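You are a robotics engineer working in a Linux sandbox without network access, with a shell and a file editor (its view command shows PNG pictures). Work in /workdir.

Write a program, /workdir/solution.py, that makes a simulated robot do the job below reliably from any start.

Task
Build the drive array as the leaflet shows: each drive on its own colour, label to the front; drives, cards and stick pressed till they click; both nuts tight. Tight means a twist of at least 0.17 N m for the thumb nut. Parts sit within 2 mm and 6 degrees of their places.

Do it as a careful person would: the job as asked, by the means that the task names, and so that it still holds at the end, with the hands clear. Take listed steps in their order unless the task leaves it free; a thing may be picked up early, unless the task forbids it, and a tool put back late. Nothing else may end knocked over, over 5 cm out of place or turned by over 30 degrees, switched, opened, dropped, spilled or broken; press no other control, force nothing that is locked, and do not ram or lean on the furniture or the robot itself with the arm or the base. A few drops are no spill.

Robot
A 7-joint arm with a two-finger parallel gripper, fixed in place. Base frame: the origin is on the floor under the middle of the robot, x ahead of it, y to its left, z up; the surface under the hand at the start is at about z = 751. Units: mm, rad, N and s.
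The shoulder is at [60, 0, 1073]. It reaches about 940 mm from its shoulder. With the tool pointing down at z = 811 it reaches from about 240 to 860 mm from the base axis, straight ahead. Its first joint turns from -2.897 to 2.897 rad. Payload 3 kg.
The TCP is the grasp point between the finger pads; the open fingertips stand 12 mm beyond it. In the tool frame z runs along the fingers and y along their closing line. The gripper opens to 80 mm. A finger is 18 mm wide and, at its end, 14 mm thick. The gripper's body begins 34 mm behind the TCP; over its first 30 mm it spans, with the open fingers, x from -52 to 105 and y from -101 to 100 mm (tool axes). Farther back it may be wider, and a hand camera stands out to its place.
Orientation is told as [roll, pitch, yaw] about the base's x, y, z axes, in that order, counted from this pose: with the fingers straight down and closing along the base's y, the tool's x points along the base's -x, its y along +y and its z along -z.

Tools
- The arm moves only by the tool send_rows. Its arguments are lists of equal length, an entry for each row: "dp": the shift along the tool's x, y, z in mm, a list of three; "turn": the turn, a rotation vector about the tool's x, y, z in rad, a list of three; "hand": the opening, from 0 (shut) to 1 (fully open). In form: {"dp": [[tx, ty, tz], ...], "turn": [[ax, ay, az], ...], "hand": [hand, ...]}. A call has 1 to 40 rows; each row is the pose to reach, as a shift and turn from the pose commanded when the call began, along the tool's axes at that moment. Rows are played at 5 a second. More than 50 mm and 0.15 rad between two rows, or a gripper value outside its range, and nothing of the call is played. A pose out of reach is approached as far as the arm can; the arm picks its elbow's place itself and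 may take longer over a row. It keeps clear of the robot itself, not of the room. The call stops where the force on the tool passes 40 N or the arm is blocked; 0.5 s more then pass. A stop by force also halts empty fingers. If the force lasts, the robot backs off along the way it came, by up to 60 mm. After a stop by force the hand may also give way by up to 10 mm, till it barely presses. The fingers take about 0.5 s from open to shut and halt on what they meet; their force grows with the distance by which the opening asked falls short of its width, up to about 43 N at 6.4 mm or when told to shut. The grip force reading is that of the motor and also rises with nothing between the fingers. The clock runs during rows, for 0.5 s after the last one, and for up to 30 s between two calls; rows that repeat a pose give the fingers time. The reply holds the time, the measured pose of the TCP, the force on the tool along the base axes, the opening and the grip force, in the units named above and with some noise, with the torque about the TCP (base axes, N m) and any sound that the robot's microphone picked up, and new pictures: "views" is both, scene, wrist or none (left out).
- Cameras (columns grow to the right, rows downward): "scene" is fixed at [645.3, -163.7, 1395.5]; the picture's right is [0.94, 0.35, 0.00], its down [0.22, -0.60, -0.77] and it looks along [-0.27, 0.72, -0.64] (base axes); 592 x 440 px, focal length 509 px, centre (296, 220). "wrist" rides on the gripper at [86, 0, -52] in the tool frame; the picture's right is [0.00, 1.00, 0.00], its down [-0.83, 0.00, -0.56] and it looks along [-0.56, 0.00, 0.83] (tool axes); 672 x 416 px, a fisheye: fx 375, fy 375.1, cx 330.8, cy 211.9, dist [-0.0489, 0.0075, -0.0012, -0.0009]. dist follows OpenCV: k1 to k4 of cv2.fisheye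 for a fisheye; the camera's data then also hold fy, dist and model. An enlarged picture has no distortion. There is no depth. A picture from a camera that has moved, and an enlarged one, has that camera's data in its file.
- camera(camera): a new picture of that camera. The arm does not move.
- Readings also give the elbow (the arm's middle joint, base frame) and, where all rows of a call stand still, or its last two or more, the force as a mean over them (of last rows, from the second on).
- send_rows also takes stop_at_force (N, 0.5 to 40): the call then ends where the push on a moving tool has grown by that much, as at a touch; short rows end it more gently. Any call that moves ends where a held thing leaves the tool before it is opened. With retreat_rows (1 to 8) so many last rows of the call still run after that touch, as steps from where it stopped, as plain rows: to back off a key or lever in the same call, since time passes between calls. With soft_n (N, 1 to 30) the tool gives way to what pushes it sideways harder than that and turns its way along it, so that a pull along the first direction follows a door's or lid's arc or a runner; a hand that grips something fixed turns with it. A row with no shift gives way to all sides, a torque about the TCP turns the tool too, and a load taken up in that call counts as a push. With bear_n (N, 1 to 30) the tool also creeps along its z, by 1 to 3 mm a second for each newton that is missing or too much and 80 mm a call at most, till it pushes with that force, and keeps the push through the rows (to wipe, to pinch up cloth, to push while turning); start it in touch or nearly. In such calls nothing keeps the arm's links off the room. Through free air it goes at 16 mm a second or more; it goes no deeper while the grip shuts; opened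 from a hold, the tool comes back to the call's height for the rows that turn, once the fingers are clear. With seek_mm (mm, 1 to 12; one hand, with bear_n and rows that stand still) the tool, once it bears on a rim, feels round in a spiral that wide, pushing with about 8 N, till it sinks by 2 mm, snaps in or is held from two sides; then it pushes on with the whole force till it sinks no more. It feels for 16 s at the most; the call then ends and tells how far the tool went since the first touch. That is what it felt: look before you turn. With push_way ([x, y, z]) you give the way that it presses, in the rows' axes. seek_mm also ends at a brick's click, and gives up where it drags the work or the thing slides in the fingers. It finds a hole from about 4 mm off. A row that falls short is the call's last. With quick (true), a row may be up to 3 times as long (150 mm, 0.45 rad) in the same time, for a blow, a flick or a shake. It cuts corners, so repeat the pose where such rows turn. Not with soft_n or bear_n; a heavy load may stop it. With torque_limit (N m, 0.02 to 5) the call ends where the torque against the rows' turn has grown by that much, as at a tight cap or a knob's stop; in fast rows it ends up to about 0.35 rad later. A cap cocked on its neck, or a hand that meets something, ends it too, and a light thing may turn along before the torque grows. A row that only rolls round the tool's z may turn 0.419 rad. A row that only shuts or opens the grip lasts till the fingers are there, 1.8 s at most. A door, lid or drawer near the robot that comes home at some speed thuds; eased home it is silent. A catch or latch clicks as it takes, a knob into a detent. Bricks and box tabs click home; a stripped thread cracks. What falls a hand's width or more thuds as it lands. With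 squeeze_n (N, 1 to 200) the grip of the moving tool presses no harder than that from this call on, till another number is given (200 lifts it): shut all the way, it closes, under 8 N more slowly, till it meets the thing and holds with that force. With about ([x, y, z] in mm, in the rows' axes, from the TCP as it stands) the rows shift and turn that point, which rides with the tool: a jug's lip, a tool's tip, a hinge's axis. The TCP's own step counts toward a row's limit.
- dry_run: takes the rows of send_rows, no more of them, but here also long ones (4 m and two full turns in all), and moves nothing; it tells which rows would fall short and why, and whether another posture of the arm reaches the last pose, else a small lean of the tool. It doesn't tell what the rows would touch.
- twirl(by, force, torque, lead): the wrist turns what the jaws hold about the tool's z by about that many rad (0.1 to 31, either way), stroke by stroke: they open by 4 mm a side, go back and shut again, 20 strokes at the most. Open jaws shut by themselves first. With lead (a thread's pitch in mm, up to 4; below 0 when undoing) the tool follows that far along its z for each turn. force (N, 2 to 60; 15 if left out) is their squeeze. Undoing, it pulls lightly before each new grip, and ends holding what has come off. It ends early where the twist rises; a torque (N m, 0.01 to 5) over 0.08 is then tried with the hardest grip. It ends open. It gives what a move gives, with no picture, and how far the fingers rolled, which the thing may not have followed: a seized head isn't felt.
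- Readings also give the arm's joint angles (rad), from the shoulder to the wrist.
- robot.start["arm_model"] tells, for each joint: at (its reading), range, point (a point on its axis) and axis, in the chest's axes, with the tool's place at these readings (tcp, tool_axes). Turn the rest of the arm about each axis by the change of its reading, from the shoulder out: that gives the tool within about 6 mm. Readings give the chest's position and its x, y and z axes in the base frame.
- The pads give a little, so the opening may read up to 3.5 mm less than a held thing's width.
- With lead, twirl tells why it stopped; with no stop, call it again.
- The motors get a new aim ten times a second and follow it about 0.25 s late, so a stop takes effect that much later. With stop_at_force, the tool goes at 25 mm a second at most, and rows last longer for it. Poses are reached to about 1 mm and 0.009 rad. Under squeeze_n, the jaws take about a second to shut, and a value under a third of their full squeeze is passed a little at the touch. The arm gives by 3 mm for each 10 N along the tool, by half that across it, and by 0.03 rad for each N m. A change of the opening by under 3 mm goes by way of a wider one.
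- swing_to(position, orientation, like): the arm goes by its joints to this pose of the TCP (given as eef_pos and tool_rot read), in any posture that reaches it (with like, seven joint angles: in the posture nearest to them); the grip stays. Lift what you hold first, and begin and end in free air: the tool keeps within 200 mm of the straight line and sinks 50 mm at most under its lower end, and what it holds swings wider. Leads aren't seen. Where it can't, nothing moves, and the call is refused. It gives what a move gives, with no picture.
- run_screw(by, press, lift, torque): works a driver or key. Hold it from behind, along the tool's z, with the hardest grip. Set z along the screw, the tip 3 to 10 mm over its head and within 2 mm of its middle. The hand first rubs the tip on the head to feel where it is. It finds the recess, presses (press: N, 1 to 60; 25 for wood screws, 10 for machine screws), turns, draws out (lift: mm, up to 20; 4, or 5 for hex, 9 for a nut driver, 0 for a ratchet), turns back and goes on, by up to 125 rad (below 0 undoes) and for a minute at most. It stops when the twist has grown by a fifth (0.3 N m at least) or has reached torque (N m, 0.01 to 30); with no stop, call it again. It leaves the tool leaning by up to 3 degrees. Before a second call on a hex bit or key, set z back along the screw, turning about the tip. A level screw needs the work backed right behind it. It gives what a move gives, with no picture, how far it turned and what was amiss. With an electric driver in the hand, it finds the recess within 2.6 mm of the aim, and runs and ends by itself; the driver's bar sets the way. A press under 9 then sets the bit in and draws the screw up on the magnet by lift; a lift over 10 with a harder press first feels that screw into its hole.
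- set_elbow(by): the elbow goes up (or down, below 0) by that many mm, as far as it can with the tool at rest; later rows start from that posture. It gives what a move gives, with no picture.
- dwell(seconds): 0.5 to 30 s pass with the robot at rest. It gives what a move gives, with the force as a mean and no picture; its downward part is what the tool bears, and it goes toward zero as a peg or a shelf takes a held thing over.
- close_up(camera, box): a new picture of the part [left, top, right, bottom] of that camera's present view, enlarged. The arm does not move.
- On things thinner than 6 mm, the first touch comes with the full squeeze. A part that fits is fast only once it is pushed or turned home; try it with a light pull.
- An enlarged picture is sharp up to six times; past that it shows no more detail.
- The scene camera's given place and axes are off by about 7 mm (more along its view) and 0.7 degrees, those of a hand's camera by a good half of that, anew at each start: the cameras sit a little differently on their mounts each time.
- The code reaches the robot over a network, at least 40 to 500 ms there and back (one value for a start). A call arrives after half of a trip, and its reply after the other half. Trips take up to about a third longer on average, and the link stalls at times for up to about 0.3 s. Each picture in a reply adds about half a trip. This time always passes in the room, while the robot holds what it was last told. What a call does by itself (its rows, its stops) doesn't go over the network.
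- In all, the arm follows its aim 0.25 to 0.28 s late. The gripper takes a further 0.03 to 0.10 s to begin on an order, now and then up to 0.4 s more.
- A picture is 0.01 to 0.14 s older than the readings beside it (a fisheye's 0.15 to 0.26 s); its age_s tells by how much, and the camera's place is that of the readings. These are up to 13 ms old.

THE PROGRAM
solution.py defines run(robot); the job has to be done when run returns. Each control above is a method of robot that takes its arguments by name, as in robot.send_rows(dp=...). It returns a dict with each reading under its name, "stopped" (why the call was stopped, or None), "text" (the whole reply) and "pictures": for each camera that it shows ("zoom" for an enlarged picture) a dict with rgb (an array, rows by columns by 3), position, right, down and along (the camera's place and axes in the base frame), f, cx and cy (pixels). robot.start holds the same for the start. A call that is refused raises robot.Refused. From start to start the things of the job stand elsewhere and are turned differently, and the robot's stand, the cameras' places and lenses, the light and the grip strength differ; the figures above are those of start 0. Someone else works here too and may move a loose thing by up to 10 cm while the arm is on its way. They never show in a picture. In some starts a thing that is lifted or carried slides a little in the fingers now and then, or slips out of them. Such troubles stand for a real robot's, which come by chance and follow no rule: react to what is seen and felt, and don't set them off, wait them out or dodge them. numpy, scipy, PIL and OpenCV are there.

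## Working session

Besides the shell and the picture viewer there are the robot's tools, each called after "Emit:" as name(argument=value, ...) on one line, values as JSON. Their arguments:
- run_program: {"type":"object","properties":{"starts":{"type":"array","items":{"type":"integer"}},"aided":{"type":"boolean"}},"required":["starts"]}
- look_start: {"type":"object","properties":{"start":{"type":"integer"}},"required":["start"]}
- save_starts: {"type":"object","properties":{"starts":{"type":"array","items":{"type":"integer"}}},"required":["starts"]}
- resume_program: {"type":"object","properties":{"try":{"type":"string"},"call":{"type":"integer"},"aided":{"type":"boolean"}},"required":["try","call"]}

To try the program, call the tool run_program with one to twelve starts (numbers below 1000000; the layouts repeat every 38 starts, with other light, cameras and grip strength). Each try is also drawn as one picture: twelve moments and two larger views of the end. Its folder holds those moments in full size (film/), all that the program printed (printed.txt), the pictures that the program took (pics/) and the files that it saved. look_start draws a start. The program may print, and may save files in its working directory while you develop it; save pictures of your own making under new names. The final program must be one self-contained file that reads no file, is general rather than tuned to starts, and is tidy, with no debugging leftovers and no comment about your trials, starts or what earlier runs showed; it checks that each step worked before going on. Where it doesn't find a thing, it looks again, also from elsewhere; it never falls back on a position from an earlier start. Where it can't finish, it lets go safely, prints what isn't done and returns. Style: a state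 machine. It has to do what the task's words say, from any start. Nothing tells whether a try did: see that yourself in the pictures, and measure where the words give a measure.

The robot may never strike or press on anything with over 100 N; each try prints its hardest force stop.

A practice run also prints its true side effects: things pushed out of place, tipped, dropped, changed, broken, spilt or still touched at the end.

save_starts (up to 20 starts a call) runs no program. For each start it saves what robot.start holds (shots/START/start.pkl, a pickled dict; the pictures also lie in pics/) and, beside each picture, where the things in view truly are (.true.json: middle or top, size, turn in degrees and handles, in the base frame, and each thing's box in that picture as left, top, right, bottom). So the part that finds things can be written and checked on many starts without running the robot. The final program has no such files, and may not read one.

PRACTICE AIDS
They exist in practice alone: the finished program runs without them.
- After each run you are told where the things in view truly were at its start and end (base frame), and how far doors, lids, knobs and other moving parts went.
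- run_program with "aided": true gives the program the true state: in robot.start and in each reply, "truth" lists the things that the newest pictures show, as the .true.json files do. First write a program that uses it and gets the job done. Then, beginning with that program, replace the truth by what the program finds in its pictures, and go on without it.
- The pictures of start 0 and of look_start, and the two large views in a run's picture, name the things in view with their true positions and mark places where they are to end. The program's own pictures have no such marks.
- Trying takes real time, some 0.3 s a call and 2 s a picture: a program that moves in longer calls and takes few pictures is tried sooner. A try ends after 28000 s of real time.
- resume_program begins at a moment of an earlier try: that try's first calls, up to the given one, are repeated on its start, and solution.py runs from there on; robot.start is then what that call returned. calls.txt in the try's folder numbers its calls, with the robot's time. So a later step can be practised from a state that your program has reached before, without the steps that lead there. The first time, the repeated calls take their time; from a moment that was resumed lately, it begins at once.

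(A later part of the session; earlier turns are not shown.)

View /workdir/runs/044_start308/film.png

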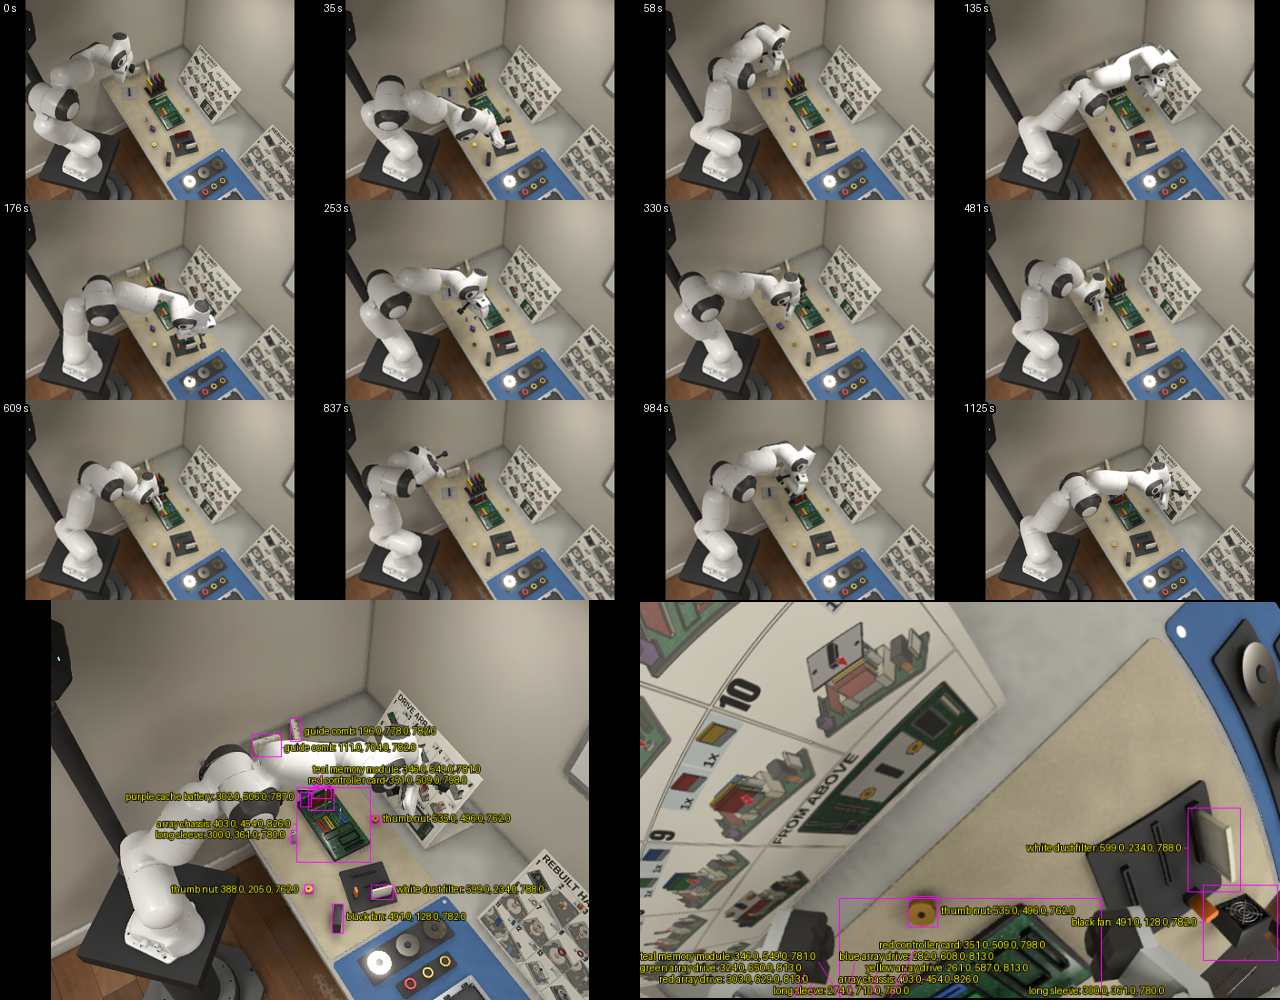

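```bash
cd /workdir; wc -l src/*.py; cat src/60_sight.py
```

```text
    95 src/10_head.py
   245 src/20_models.py
   243 src/30_vision.py
   229 src/35_finder.py
   227 src/40_arm.py
   149 src/50_room.py
   488 src/55_parts.py
   473 src/60_sight.py
   519 src/70_job.py
  2668 total

# ----------------------------------------------------------------------------- what is where

def levelled(pose, z):
    return flat(*pose[:2, 3], z, yaw_of(pose))


def padded(model, pose, margin):
    corners = apply(pose, model.corners)
    return corners + margin * unit(corners - corners.mean(0))


# The face that tells how a part is turned: its normal, and points on it.
FACES = {
    'card': (np.array([1.0, 0, 0]), np.array([(0.9, y, z) for y in range(-12, 13, 3) for z in range(27, 43, 3)])),
    'drive': (np.array([0, -1.0, 0]),
              np.array([(x, -4.7, z) for x in (-24, -21, -18, -5, 0, 5, 18, 21, 24) for z in range(80, 93, 3)])),
}


def face_vote(kind, shades, seen):
    """From 1 if the points show a card's plain red side or a drive's label, to -1 for heat sink or hub."""
    if kind == 'card':
        return np.clip((np.median(shades[seen, 0]) - 0.42) / 0.3, -1, 1)
    hub = np.abs(FACES[kind][1][:, 0]) < 10
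    if min(seen[hub].mean(), seen[~hub].mean()) < 0.4:
        return 0.0
    return np.clip((0.38 - np.median(shades[seen & hub, 2]) + np.median(shades[seen & ~hub, 2])) / 0.3, -1, 1)


# pose: of a part in the tool's axes; sure: whether both cameras show it so; slid: whether it is clearly not as it was
Held = namedtuple('Held', 'pose sure slid')


class Scene:
    """Where the mat, the chassis and the parts are, and the looks that tell it.

    pictures: the last wide ones; sights, marks: the pictures and the fits that calibrate the scene camera.
    """
    SCENE_DOUBT = [6, 6, 6, 10, 10, 10] + [0.02] * 6

    def __init__(self, arm):
        self.arm, self.eyes, self.parts = arm, Eyes(arm), leaflet_parts()
        self.room = self.chassis = None
        self.pictures, self.sights, self.marks, self.surveys = [], [], [], 0

    def others(self, part=None):
        """(model, pose) of the chassis and of all parts in sight but this one."""
        return [(MODELS['chassis'], self.chassis)] + [(p.model, p.pose) for p in self.parts
                                                      if p is not part and p.pose is not None]

    def obstacles(self, part=None):
        return self.others(part) + [p.holder for p in self.parts if p.holder]

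    def free_seats(self, part):
        taken = [p.seat for p in self.parts if p.done and p.kind == part.kind]
        return [self.chassis @ seat @ twin for seat in part.seats
                if all(distance(seat, T) > 5 for T in taken) for twin in part.twins]

    def planner(self, part, grips=None):
        return Planner(self.room, self.obstacles(part), part, grips)

    def free_height(self, part, tool, opening, least):
        """How far above that pose the hand has room all round, and at least that far."""
        relief = Relief(self.room.mat, self.obstacles(part))
        heights = least + np.arange(0, 160, 5.0)
        tools = np.array([raised(tool, h) for h in heights])
        gaps = np.minimum(relief.finger_gap(tools, opening), relief.gaps(tools, BODY_SKIN).min(-1))
        return heights[np.argmax(np.r_[gaps[:-1] > 6, True])]

    def cost_of_order(self, first, second):
        """What the two parts of a step cost the planner if they are set in in this order."""
        seats = self.free_seats(first)
        plan = self.planner(first).plan(first.pose, seats)
        seat = min(seats, key=lambda T: gap_between(first.model, T, plan.end))
        obstacles = [(model, seat if pose is first.pose else pose) for model, pose in self.obstacles(second)]
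        seats = [T for T in self.free_seats(second) if distance(T, seat) > 5]
        return min(plan.cost, 99) + min(Planner(self.room, obstacles, second).plan(second.pose, seats).cost, 50)

    # ------------------------------------------------------------------------- getting about

    def rise(self, outline=HAND_CORNERS):
        """Straight up, till the hand and its load are above everything."""
        top = self.room.aloft(self.arm.aim, outline)
        if distance(self.arm.aim, top) > 4 and not self.arm.feel(top, 8, 15):
            raise Trouble(f'the hand was stopped as it rose ({self.arm.stopped})', 'recover')

    def travel(self, goal, outline=HAND_CORNERS):
        """Straight up, across above everything, and straight down; a drifted elbow is righted high up."""
        arm, room = self.arm, self.room
        self.rise(outline)
        if abs(arm.joints[2]) > 0.4 and arm.feel(raised(arm.aim, 80), 8, 15):
            arm.swing(arm.aim)
        over = room.aloft(goal, outline)
        if not (all(arm.swing(stop) for stop in room.route(arm.aim, over, outline))
                and (distance(over, goal) < 0.5 or arm.feel(goal, 5, 15))):
            raise Trouble(f'the arm was stopped on its way ({arm.stopped})', 'recover')

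    def step_aside(self, outline=HAND_CORNERS):
        """Takes the arm to where it hides least from the scene camera, above all of the chassis."""
        board = apply(self.chassis, ring(rounded(270, 150, 20), 20)[0])
        things = np.array([T[:3, 3] for _, T in self.others()])

        def merit(tool):
            lens, (posture, gap) = self.eyes.lens('scene', tool), self.room.margin(tool, outline)
            seen = 3 * lens.shows(board).mean() + lens.shows(things + 40 * UP).mean()
            return seen - distance(tool, self.arm.home) / 1000 - 9 * (gap < 30 or posture.slack < 0.05)

        tools = [self.room.aloft(flat(yaw=yaw) @ self.arm.home, outline) for yaw in np.arange(-6, 7) * 0.15]
        self.travel(max(tools, key=merit), outline)

    def look_from(self, target, distances, cost):
        """Goes to the viewpoint for which cost(tools, joints, lines of sight) is least."""
        tools, joints = self.room.viewpoints(target, distances)
        if not len(tools):
            tools, joints = self.room.viewpoints(target, range(200, 600, 40), 10)
        if not len(tools):
            raise Trouble('the hand camera cannot be brought over it', 'search')
        now = self.arm.chain.solve(self.arm.aim).joints
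        effort = 0.08 * np.abs(joints - now).max(1) + 0.15 * np.abs(joints[:, 3]) + (tools[:, 2, 3] - TABLE) / 1000
        self.travel(tools[np.argmin(cost(tools, joints, tools[:, :3, :3] @ CAMERA_AXES[2]) + effort)])

    def wide_picture(self):
        picture = self.eyes.picture('wrist')
        balance(picture, apply(self.room.mat, lattice(range(-380, 381, 20), range(-170, 171, 20), 0)))
        self.eyes.casts['wrist'] = picture.cast
        return picture

    def close_picture(self, part, pose, margin=8, camera='wrist'):
        return self.eyes.picture(camera, padded(part.model, pose, margin))

    def side_look(self, part, merit, next_tool, margin=15):
        """A close picture of a part, from where merit(camera) is high and the next tool pose is near."""
        following = self.arm.chain.solve(next_tool).joints
        self.look_from(apply(part.pose, UP * 0.7 * part.model.height), (190, 230, 270, 310), lambda tools, joints, _: (
            0.15 * np.abs(joints - following).max(1) - [merit(self.eyes.lens('wrist', T)) for T in tools]))
        return self.close_picture(part, part.pose, margin)

    def look_at(self, part, next_tool):
        """A close picture whose edges fix the part's place on the table well in every direction."""
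        model, others, floor = part.model, self.others(part), self.floor(part.pose)

        def merit(lens):
            edges = Edges(lens, model, part.pose, 0, others, floor)
            J = slopes(edges, part.pose, free_basis(model, part.pose[:3, :3])[:2], model.middle)
            return 0.7 * np.log(np.linalg.eigvalsh(J.T * edges.weight @ J)[0] + 0.3)

        return self.side_look(part, merit, next_tool)

    # ------------------------------------------------------------------------- chassis, mat and cameras

    def orient(self, pictures):
        """Finds the chassis and the mat roughly, in a picture of each camera."""
        views = [Overview([p], flat(450, 0, TABLE), (900, 1500), 5) for p in pictures.values()]
        score, self.chassis = max((view.find(chassis_template())[0] for view in views), key=lambda found: found[0])
        for camera, picture in pictures.items():
            balance(picture, apply(self.chassis, ring(rounded(310, 190, 0), 10)[0]))
            self.eyes.casts[camera] = picture.cast
        view = Overview(list(pictures.values()), flat(*self.chassis[:3, 3]), (1300, 1300), 10)
        mat = view.find(mat_template(), allowed=np.linalg.norm(view.grid, axis=-1) < 220)[0][1]
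        self.room = Room(self.arm.chain, mat @ flat(yaw=np.pi * (mat[:2, 1] @ mat[:2, 3] > 0)))
        return score > 0.11

    def seek_chassis(self, picture, pose, size):
        """Fits the chassis in a picture, within a patch of that size round the pose."""
        model = MODELS['chassis']
        if size:
            pose = Overview([picture], pose, (size, size), 3).find(chassis_template())[0][1]
        return fit([picture], model, pose, free_basis(model), [14, 14, 8, 10], [4, 4, 4, 4, 2, 2], UP * 20)

    def calibrate_hand_camera(self):
        """Looks at the chassis from all round, to learn its place and how the camera sits."""
        pictures, fits = [], []
        for k, roll in enumerate(np.linspace(1.6, -3.1, 8)):
            self.look_from(apply(self.chassis, UP * 20), (230, 270, 310, 350), lambda tools, joints, sights: (
                np.abs(joints[:, 5] - roll) + 2 * np.abs(np.arccos(-tools[:, 2, 2]) - 0.6 * (k % 2))))
            pictures.append(self.eyes.picture('wrist', apply(self.chassis, rounded(260, 140, 20))))
            fits.append(self.seek_chassis(pictures[-1], self.chassis, 0 if k else 420))
            if fits[-1].quality < 0.4:
                return False
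            self.chassis = levelled(fits[-1].pose, TABLE)
        for _ in range(3):
            self.eyes.mounts['wrist'], self.chassis, misfit = calibrate(
                [(p, MODELS['chassis']) for p in pictures], levelled(self.chassis, self.chassis[2, 3]), fits,
                [4, 4, 4, 10, 10, 10, 20, 20, 20, 20, 0.15, 0.15])
            if misfit < 0.22:
                break
            fits = [self.seek_chassis(picture, self.chassis, 0) for picture in pictures]
        return misfit < 0.35

    def calibrate_scene_camera(self):
        """Learns how the scene camera sits: roughly from the chassis, then from all that has been found."""
        model = MODELS['chassis']
        self.eyes.mounts['scene'] = np.zeros(6)
        pictures = [self.eyes.picture('scene', padded(model, self.chassis, 10))]
        found = self.seek_chassis(pictures[0], self.chassis, 360)
        if found.quality < 0.4:
            return False
        self.eyes.mounts['scene'] = calibrate([(pictures[0], model)], self.chassis, [found], self.SCENE_DOUBT)[0]
        self.marks = [fit(pictures, Group([(model, self.chassis)]), np.eye(4), free_basis(model)[:2], [], [1, 1])]
        for kinds in (('drive',), ('card', 'filter', 'stick', 'memory')):
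            members = [(p.model, p.pose) for p in self.parts if p.kind in kinds and p.pose is not None]
            if members:
                group = Group(members)
                pictures.append(self.eyes.picture('scene', padded(group, np.eye(4), 10)))
                self.marks.append(fit(pictures[-1:], group, np.eye(4), free_basis(group)[:2], [7, 7], [3, 3],
                                      floor=self.room.table + 18))
        self.sights = [(picture, Group(self.others())) for picture in pictures]
        self.eyes.mounts['scene'], _, misfit = calibrate(self.sights, np.eye(4), self.marks, self.SCENE_DOUBT)
        return misfit < 0.5

    def refine_scene_camera(self, part, held, pictures):
        """Learns more of the scene camera from a part aloft, if the hand camera shows that it has not slid."""
        near, far = pictures
        kept = fit([near], part.model, near.carrier @ held, free_basis(part.model), [], [0.3] * 6)
        if kept.quality > 0.8 and evidence(kept) > 4:
            group = Group([(part.model, kept.pose)])
            found = fit([far], group, np.eye(4), np.c_[far.axes[:2], np.zeros((2, 3))], [4, 4], [3, 3])
            if found.quality > 0.7 and evidence(found) > 8 and found.spread.max() < 0.3:
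                self.sights.append((far, group))
                self.marks.append(found)
                self.eyes.mounts['scene'] = calibrate(self.sights, np.eye(4), self.marks, self.SCENE_DOUBT)[0]

    def refit_chassis(self, pictures, about=np.zeros(3), load=()):
        """Corrects the chassis' place, most exactly about a point on it; tells whether it was seen.

        It is sought with all that is built on it, where it was and where its template shows it;
        its own edges then set it right, if enough of them show.
        """
        model, basis = MODELS['chassis'], free_basis(MODELS['chassis'])[:3]
        whole = Group([(model, np.eye(4))] + [(p.model, p.seat) for p in self.parts if p.done])
        loose = [(p.model, p.pose) for p in self.parts if not p.done and p.pose is not None] + list(load)
        view = Overview(pictures, self.chassis @ flat(yaw=-0.7), (500, 500), 3)
        shown = view.find(chassis_template()._replace(period=1.4))[0][1]
        still, *moved = (fit(pictures, whole, pose, basis, limits, [1, 1, 0.5], about, loose)
                         for pose, limits in ((self.chassis, []), (self.chassis, [3, 3, 2]), (shown, [6, 6, 4])))
        found = max([still] + [f for f in moved if f.quality > still.quality + 0.04 and evidence(f, 0.45) > 10],
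                    key=lambda f: f.quality)
        if found.quality < 0.52:
            return False
        self.move_chassis(found.pose)
        bare = fit(pictures, model, self.chassis, basis, [], [0.5, 0.5, 0.25], about, self.others()[1:] + list(load))
        if evidence(bare) > 15:
            self.move_chassis(bare.pose)
        return True

    def check_chassis(self, about, load):
        """Refits the chassis from where the hand is, with the scene camera too if the hand camera shows little."""
        corners = apply(self.chassis, rounded(250, 132, 20))
        near = self.eyes.picture('wrist', corners)
        plenty = len(Edges(near, MODELS['chassis'], self.chassis, 0, self.others()[1:] + load).points) > 60
        if plenty and self.refit_chassis([near], about, load):
            return True
        far = self.eyes.picture('scene', corners)
        return self.refit_chassis([near, far], about, load) or self.refit_chassis([far], about, load)

    def move_chassis(self, pose):
        self.chassis = pose
        for part in self.parts:
            if part.done:
                part.pose = pose @ part.seat

    def measure_mat(self):
        """Fits the mat in the wide pictures; tells how far that moves it."""
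        room, model = self.room, MODELS['mat']
        rough = Overview(self.pictures, room.mat, (1600, 700), 5).find(mat_template()._replace(period=0.01))[0][1]
        rough = Overview(self.pictures, rough, (940, 520), 4).find(mat_template())[0][1]
        rough = levelled(rough @ flat(yaw=np.pi * (rough[:3, 0] @ room.mat[:3, 0] < 0)), self.chassis[2, 3])
        fits = [fit(self.pictures, model, rough @ flat(0, y), free_basis(model)[:3], [5, 5, 3], [3, 3, 3])
                for y in (-10, 0, 10)]
        self.room = Room(room.chain, max(fits, key=lambda f: f.quality).pose)
        return distance(room.mat, self.room.mat)

    def measure_leaflet(self):
        model = MODELS['leaflet']
        found = fit(self.pictures + [self.eyes.picture('scene')], model, self.room.mat @ flat(-60, -260),
                    free_basis(model)[:3], [60, 30, 30], [30, 20, 20], np.zeros(3))
        if found.quality > 0.35:
            self.room.leaflet = found.pose

    # ------------------------------------------------------------------------- the parts

    def sweep(self):
        """Takes wide pictures all over the mat, each time from other places."""
        mat, side = self.room.mat, (-1) ** self.surveys
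        self.pictures = []
        for x, y in ((-300, 0), (-160, 90), (-100, -90), (50, 90), (150, -90), (290, 90), (330, -90)):
            self.look_from(apply(mat, (x + 25 * (self.surveys % 3), side * y, 0)), (320, 360), lambda tools, _, sights: (
                np.arccos(np.clip(-sights[:, 2], -1, 1)) + 0.5 * np.abs(tools[:, :3, 1] @ mat[:3, 1])))
            self.pictures.append(self.wide_picture())
        self.surveys += 1

    def take_stock(self):
        """Brings the places of all loose parts up to date with the wide pictures."""
        for part in self.parts:
            if not part.done and part.pose is not None and self.fit_loose(part, self.pictures, part.pose, 2).quality < 0.45:
                part.lose()
        self.detect([p for p in self.parts if p.pose is None])

    def in_holder(self, pose):
        return upright(pose) and pose[2, 3] > self.room.table + 3

    def floor(self, pose):
        """How much of a part's foot is out of sight: little on the table, more in a holder."""
        return 11 if self.in_holder(pose) else 1 if upright(pose) else -1

    def fit_loose(self, part, pictures, pose, reach):
        """Fits a part that rests on the table or in its holder, or else leans in some way."""
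        model, others, floor = part.model, self.others(part), self.floor(pose)
        basis, lean = free_basis(model, pose[:3, :3]), 1.5 if floor > 1 else 0.4
        limits = [reach, reach, min(reach, 3)] if part.turns or not upright(pose) else [reach, reach]
        found = fit(pictures, model, pose, basis, limits, [2, 2, 2, 0.3, lean, lean], others=others, floor=floor)
        top = UP * model.height if upright(pose) else model.middle
        overhang = apply(inverse(self.room.mat), found.pose[:3, 3])[0] - TABLE_END
        if upright(pose) and overhang > 2:
            turn = found.pose[:3, :3].T @ self.room.mat[:3, 1] * overhang / model.height
            leaning = found.pose @ frame(top, rot(turn)) @ frame(-top)
            return fit(pictures, model, leaning, basis, [2, 2], [1, 1, 1, 0.3, 0.7, 0.7], top, others, floor)
        if 0.25 < found.quality < 0.7:
            tipped = fit(pictures, model, found.pose, basis[[4, 5, 3, 0, 1, 2]], [5, 5, 2], [2, 2, 1, 1, 1, 1],
                         top, others, floor)
            if tipped.quality > found.quality + 0.15:
                found = tipped
        return found._replace(pose=part.bedded(found.pose, self.room.table))

    def open_to(self, part, points):
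        """Which points lie on the table, and not where the part has been sought in vain."""
        x, y, _ = np.moveaxis(apply(inverse(self.room.mat), points), -1, 0)
        allowed = (np.abs(x) < MAT[0] / 2 + 25) & (y > -MAT[1] / 2 - 60) & (y < MAT[1] / 2 + 25)
        for miss in part.misses:
            allowed &= np.linalg.norm((points - miss)[..., :2], axis=-1) > 25
        return allowed & (self.room.wall_gap(points) > 0)

    def beside(self, points, things):
        """Which points lie neither under nor over the (model, pose) pairs."""
        return np.all([solid.gap(apply(inverse(pose), points * [1, 1, 0] + UP * apply(pose, solid.middle))) > 5
                       for model, pose in things for solid in model.solids[:2]], axis=0)

    def detect(self, parts):
        """Looks for the parts in the wide pictures, as they rest on the table, the most distinct ones first."""
        view = Overview(self.pictures, self.room.mat, MAT + 120, 1.6)
        points = apply(self.room.mat, view.grid)
        for part in sorted(parts, key=lambda p: p.colour in ('white', 'black', 'steel')):
            allowed, best = self.open_to(part, points) & self.beside(points, self.others(part)), 0.06
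            for rest in part.likely_rests():
                period = 2 * np.pi if part.kind == 'comb' or not upright(rest) else np.pi if part.turns else 1e-3
                for score, spot in view.find(part_template(part.model, part.colours, rest, period), 4, allowed=allowed):
                    found = self.fit_loose(part, self.pictures, spot @ rest, 3)
                    if found.quality > 0.45 and score * found.quality ** 2 > best:
                        best, part.pose = score * found.quality ** 2, found.pose
            if part.pose is not None:
                part.facing = 0.0
                self.settle_facing(part, self.pictures)
                if self.in_holder(part.pose) and part.holder is None:
                    part.holder = part.holder_at(part.pose)

    def guess(self, part):
        """Puts a lost part where the wide pictures show a patch of its colour that nothing else accounts for."""
        view, best = Overview(self.pictures, self.room.mat, MAT + 120, 3), 0.0
        width = part.model.solids[part.colours.index(part.colour)].half.mean() / view.step
        same = [(p.model, p.pose) for p in self.parts if p.colour == part.colour and p.pose is not None]
        for z in (4, 12, 20, 28, 36, 48, 70, 100, 135):
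            points, like = apply(self.room.mat, view.grid + UP * z), view.colour_map(z, part.colour)
            score = cv2.GaussianBlur(like, (0, 0), 0.5 * width) - cv2.GaussianBlur(like, (0, 0), 2 * width)
            score *= self.open_to(part, points) & self.beside(points, same)
            if z > 40:
                score *= ~self.beside(points, self.others(part))
            if part.last is not None:
                score /= 1 + (np.linalg.norm((points - part.last[:3, 3])[..., :2], axis=-1) / 300) ** 2
            if score.max() > best:
                best, part.pose = score.max(), frame(points.reshape(-1, 3)[score.argmax()] - part.model.middle)

    def study(self, part):
        """Looks at a part from three sides, to tell how it lies and which way round."""
        pictures, model, others = [], part.model, self.others(part)
        middle = apply(part.pose, model.middle)

        def merit(lens):
            way = unit(lens.eye - middle)
            apart = min([np.linalg.norm(way - unit(p.eye - middle)) for p in pictures] + [1.0])
            return 2 * apart - way[2] + 2 * lens.shows(apply(part.pose, model.corners), others).mean()

        def settled(pose):
            basis = free_basis(model, pose[:3, :3])
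            first = fit(pictures, model, pose, basis, [], [1.5] * 6, others=others)
            return refit(pictures, first, model, basis, others=others)

        while len(pictures) < 3:
            pictures.append(self.side_look(part, merit, self.arm.aim, 40))
        best = max(map(settled, [part.pose, *Hunt(pictures, part, self.room.table).find(middle, 8)]), key=evidence)
        turned = [settled(best.pose @ turned_over(model, turn)) for turn in np.pi * np.eye(3)]
        best = max([best] + turned, key=lambda f: evidence(f) + 4 * upright(f.pose))
        if best.quality < 0.55:
            raise part.missed()
        part.pose, part.facing = part.alike(best.pose)[0], 0.0
        self.settle_facing(part, pictures)

    def settle_facing(self, part, pictures):
        """Adds up what tells how a card or drive is turned, and turns its pose round if need be."""
        if part.kind not in FACES:
            return
        (normal, points), others = FACES[part.kind], self.others(part)
        for (sign, pose), picture in itertools.product(((1, part.pose), (-1, part.pose @ flat(yaw=np.pi))), pictures):
            world = apply(pose, points)
            seen = picture.shows(world, others)
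            slant = unit(picture.eye - world.mean(0)) @ pose[:3, :3] @ normal
            if slant > 0.2 and seen.mean() > 0.4:
                shades = shade(sample(picture.rgb, picture.project(world))) - picture.cast
                part.facing += sign * min(slant / 0.35, 1) * face_vote(part.kind, shades, seen)
        if part.facing < 0:
            part.pose, part.facing = part.pose @ flat(yaw=np.pi), -part.facing

    def look_at_face(self, part, slant):
        (normal, points), others = FACES[part.kind], self.others(part)
        probes = np.vstack([apply(part.pose @ flat(yaw=yaw), points[::4]) for yaw in (0, np.pi)])

        def merit(lens):
            return 2 * lens.shows(probes, others).mean() - 3 * abs(abs(lens.axes[2] @ part.pose[:3, :3] @ normal) - slant)

        self.settle_facing(part, [self.side_look(part, merit, self.arm.aim)])

    def showing_pose(self, part, held, tool, outline):
        """The tool pose, raised, turned and shifted so that the scene camera sees the held part from its side."""
        room, pivot = self.room, apply(tool @ held, part.model.middle)
        spots = [pivot] + [p for p in pivot + circle(240, 0)[::2] if room.on_mat(p, 60)]
        best, best_score = room.aloft(tool, outline), -np.inf
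        for spot, angle in itertools.product(spots, np.radians(range(-90, 91, 15))):
            turned = room.aloft(shifted(spun(tool, pivot, angle), spot - pivot), outline)
            effort = 0.06 * abs(angle) + 0.04 * bool(angle) + 0.15 * (spot is not pivot)
            posture, gap = room.margin(turned, outline)
            if posture.slack > 0 and gap > (20 if effort else 0) and 0.75 - effort > best_score:
                lens, pose = self.eyes.lens('scene', turned), turned @ held
                points = apply(pose, part.model.seen_edges(apply(inverse(pose), lens.eye))[0])
                slant = abs(unit(lens.eye - turned[:3, 3]) @ turned[:3, 1])
                score = lens.shows(points).mean() * (0.25 + min(slant, 0.5)) - effort
                if score > best_score:
                    best, best_score = turned, score
        return best

    def held_pictures(self, part, held):
        corners = np.vstack([padded(part.model, raised(self.arm.pose @ held, -slide), 8) for slide in (0, 20)])
        return [self.eyes.picture(camera, corners) for camera in ('wrist', 'scene')]

    def fit_held(self, part, held, pictures, pivots):
        """How the part is Held; it is sought where it was, and where it may have slid or pivoted to."""
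        model, tool, pad = part.model, pictures[0].carrier, apply(inverse(held), PAD)
        across, none = held[1, :3], np.zeros(3)
        down = unit(np.cross(across, np.cross(across, (tool @ held)[2, :3])))
        along, turn = np.cross(across, down), 1 / np.linalg.norm(model.corners - pad, axis=1).max()
        basis = np.array([np.r_[down, none], np.r_[along, none], np.r_[none, across * turn],
                          np.r_[across, none], np.r_[none, along * turn], np.r_[none, down * turn]])
        starts = [(slide, 0, pivot / turn) for slide in range(0, 29, 7) for pivot in pivots]
        starts += [(0, shift, 0) for shift in (8, -8, 16, -16) if any(pivots)]
        tries = [(none, [], 0.5), (none, [1.5] * 3, 1)] + [(np.array(start), [4] * 3, 1) for start in starts]
        kept, near, *far = (fit(pictures, model, twisted(tool @ held, basis[:3], start, pad), basis, limits,
                                [doubt] * 3 + [0.4, 0.3, 0.3], pad, self.others(part)) for start, limits, doubt in tries)
        found = max(far, key=lambda f: f.quality)
        if found.quality < 0.75 and any(pivots):
            found = refit(pictures, found, model, basis, pad, self.others(part))
        if found.quality < max(near.quality + 0.15, 0.55):
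            found = near
        slid = (kept.quality < min(found.quality - 0.2, 0.5) and evidence(found) > 10
                and gap_between(model, found.pose, tool @ held) > 1.8)
        views = sum(len(e.points) > 12 for e in found.edges)
        return Held(inverse(tool) @ found.pose, found.quality > 0.6 and views == 2, slid)

    def fit_seated(self, part, seat, heights):
        """Fits of a part over its seat, one near each of the heights."""
        corners = np.vstack([padded(part.model, raised(seat, h), 8) for h in heights])
        pictures = [self.eyes.picture(camera, corners) for camera in ('wrist', 'scene')]
        basis = free_basis(part.model)[[3, 0, 1, 2, 4, 5]]
        return [fit(pictures, part.model, raised(seat, h), basis, [1.5], [1, 0.5, 0.5, 0.5, 0.7, 0.7],
                    others=self.others(part), floor=min(part.entry, 12) * (part.kind != 'nut')) for h in heights]
```

```bash
cd /workdir; cat runs/044_start308/printed.txt | head -80; cat runs/044_start301/printed.txt | head -40; cat runs/044_start304/printed.txt | head -40
```

```text
purple battery: it has left the fingers
dust filter: it is not where it was sought
dust filter: it is not where it was sought
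dust filter: it is not where it was sought
dust filter: it is not where it was sought
dust filter: it is not where it was sought
dust filter: it is not where it was sought
dust filter: it is not where it was sought
dust filter: it is not where it was sought
dust filter: it is not where it was sought
dust filter: it is not where it was sought
dust filter: it is not where it was sought
dust filter: it is not where it was sought
dust filter: it is not where it was sought
Not done: dust filter, orange stick, fan, first comb, second comb, first sleeve, second sleeve, green drive, blue drive, yellow drive, red drive, top plate, first thumb nut, second thumb nut
purple battery: it has left the fingers
dust filter: it has left the fingers
dust filter: it is not where it was sought
dust filter: it is not where it was sought
dust filter: it is not where it was sought
dust filter: it is not where it was sought
dust filter: it is not where it was sought
dust filter: it is not where it was sought
dust filter: it is not where it was sought
dust filter: it is not where it was sought
dust filter: it is not where it was sought
dust filter: it is not where it was sought
dust filter: it is not where it was sought
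dust filter: it is not where it was sought
Not done: dust filter, orange stick, fan, first comb, second comb, first sleeve, second sleeve, green drive, blue drive, yellow drive, red drive, top plate, first thumb nut, second thumb nut
dust filter: it has left the fingers
dust filter: it is not at its seat
dust filter: it is not where it was sought
dust filter: it is not where it was sought
dust filter: it is not where it was sought
dust filter: it is not where it was sought
dust filter: it is not where it was sought
dust filter: it is not where it was sought
dust filter: it is not where it was sought
dust filter: it is not where it was sought
dust filter: it is not where it was sought
dust filter: it is not where it was sought
dust filter: it is not where it was sought
Not done: dust filter, orange stick, fan, first comb, second comb, first sleeve, second sleeve, green drive, blue drive, yellow drive, red drive, top plate, first thumb nut, second thumb nut
```

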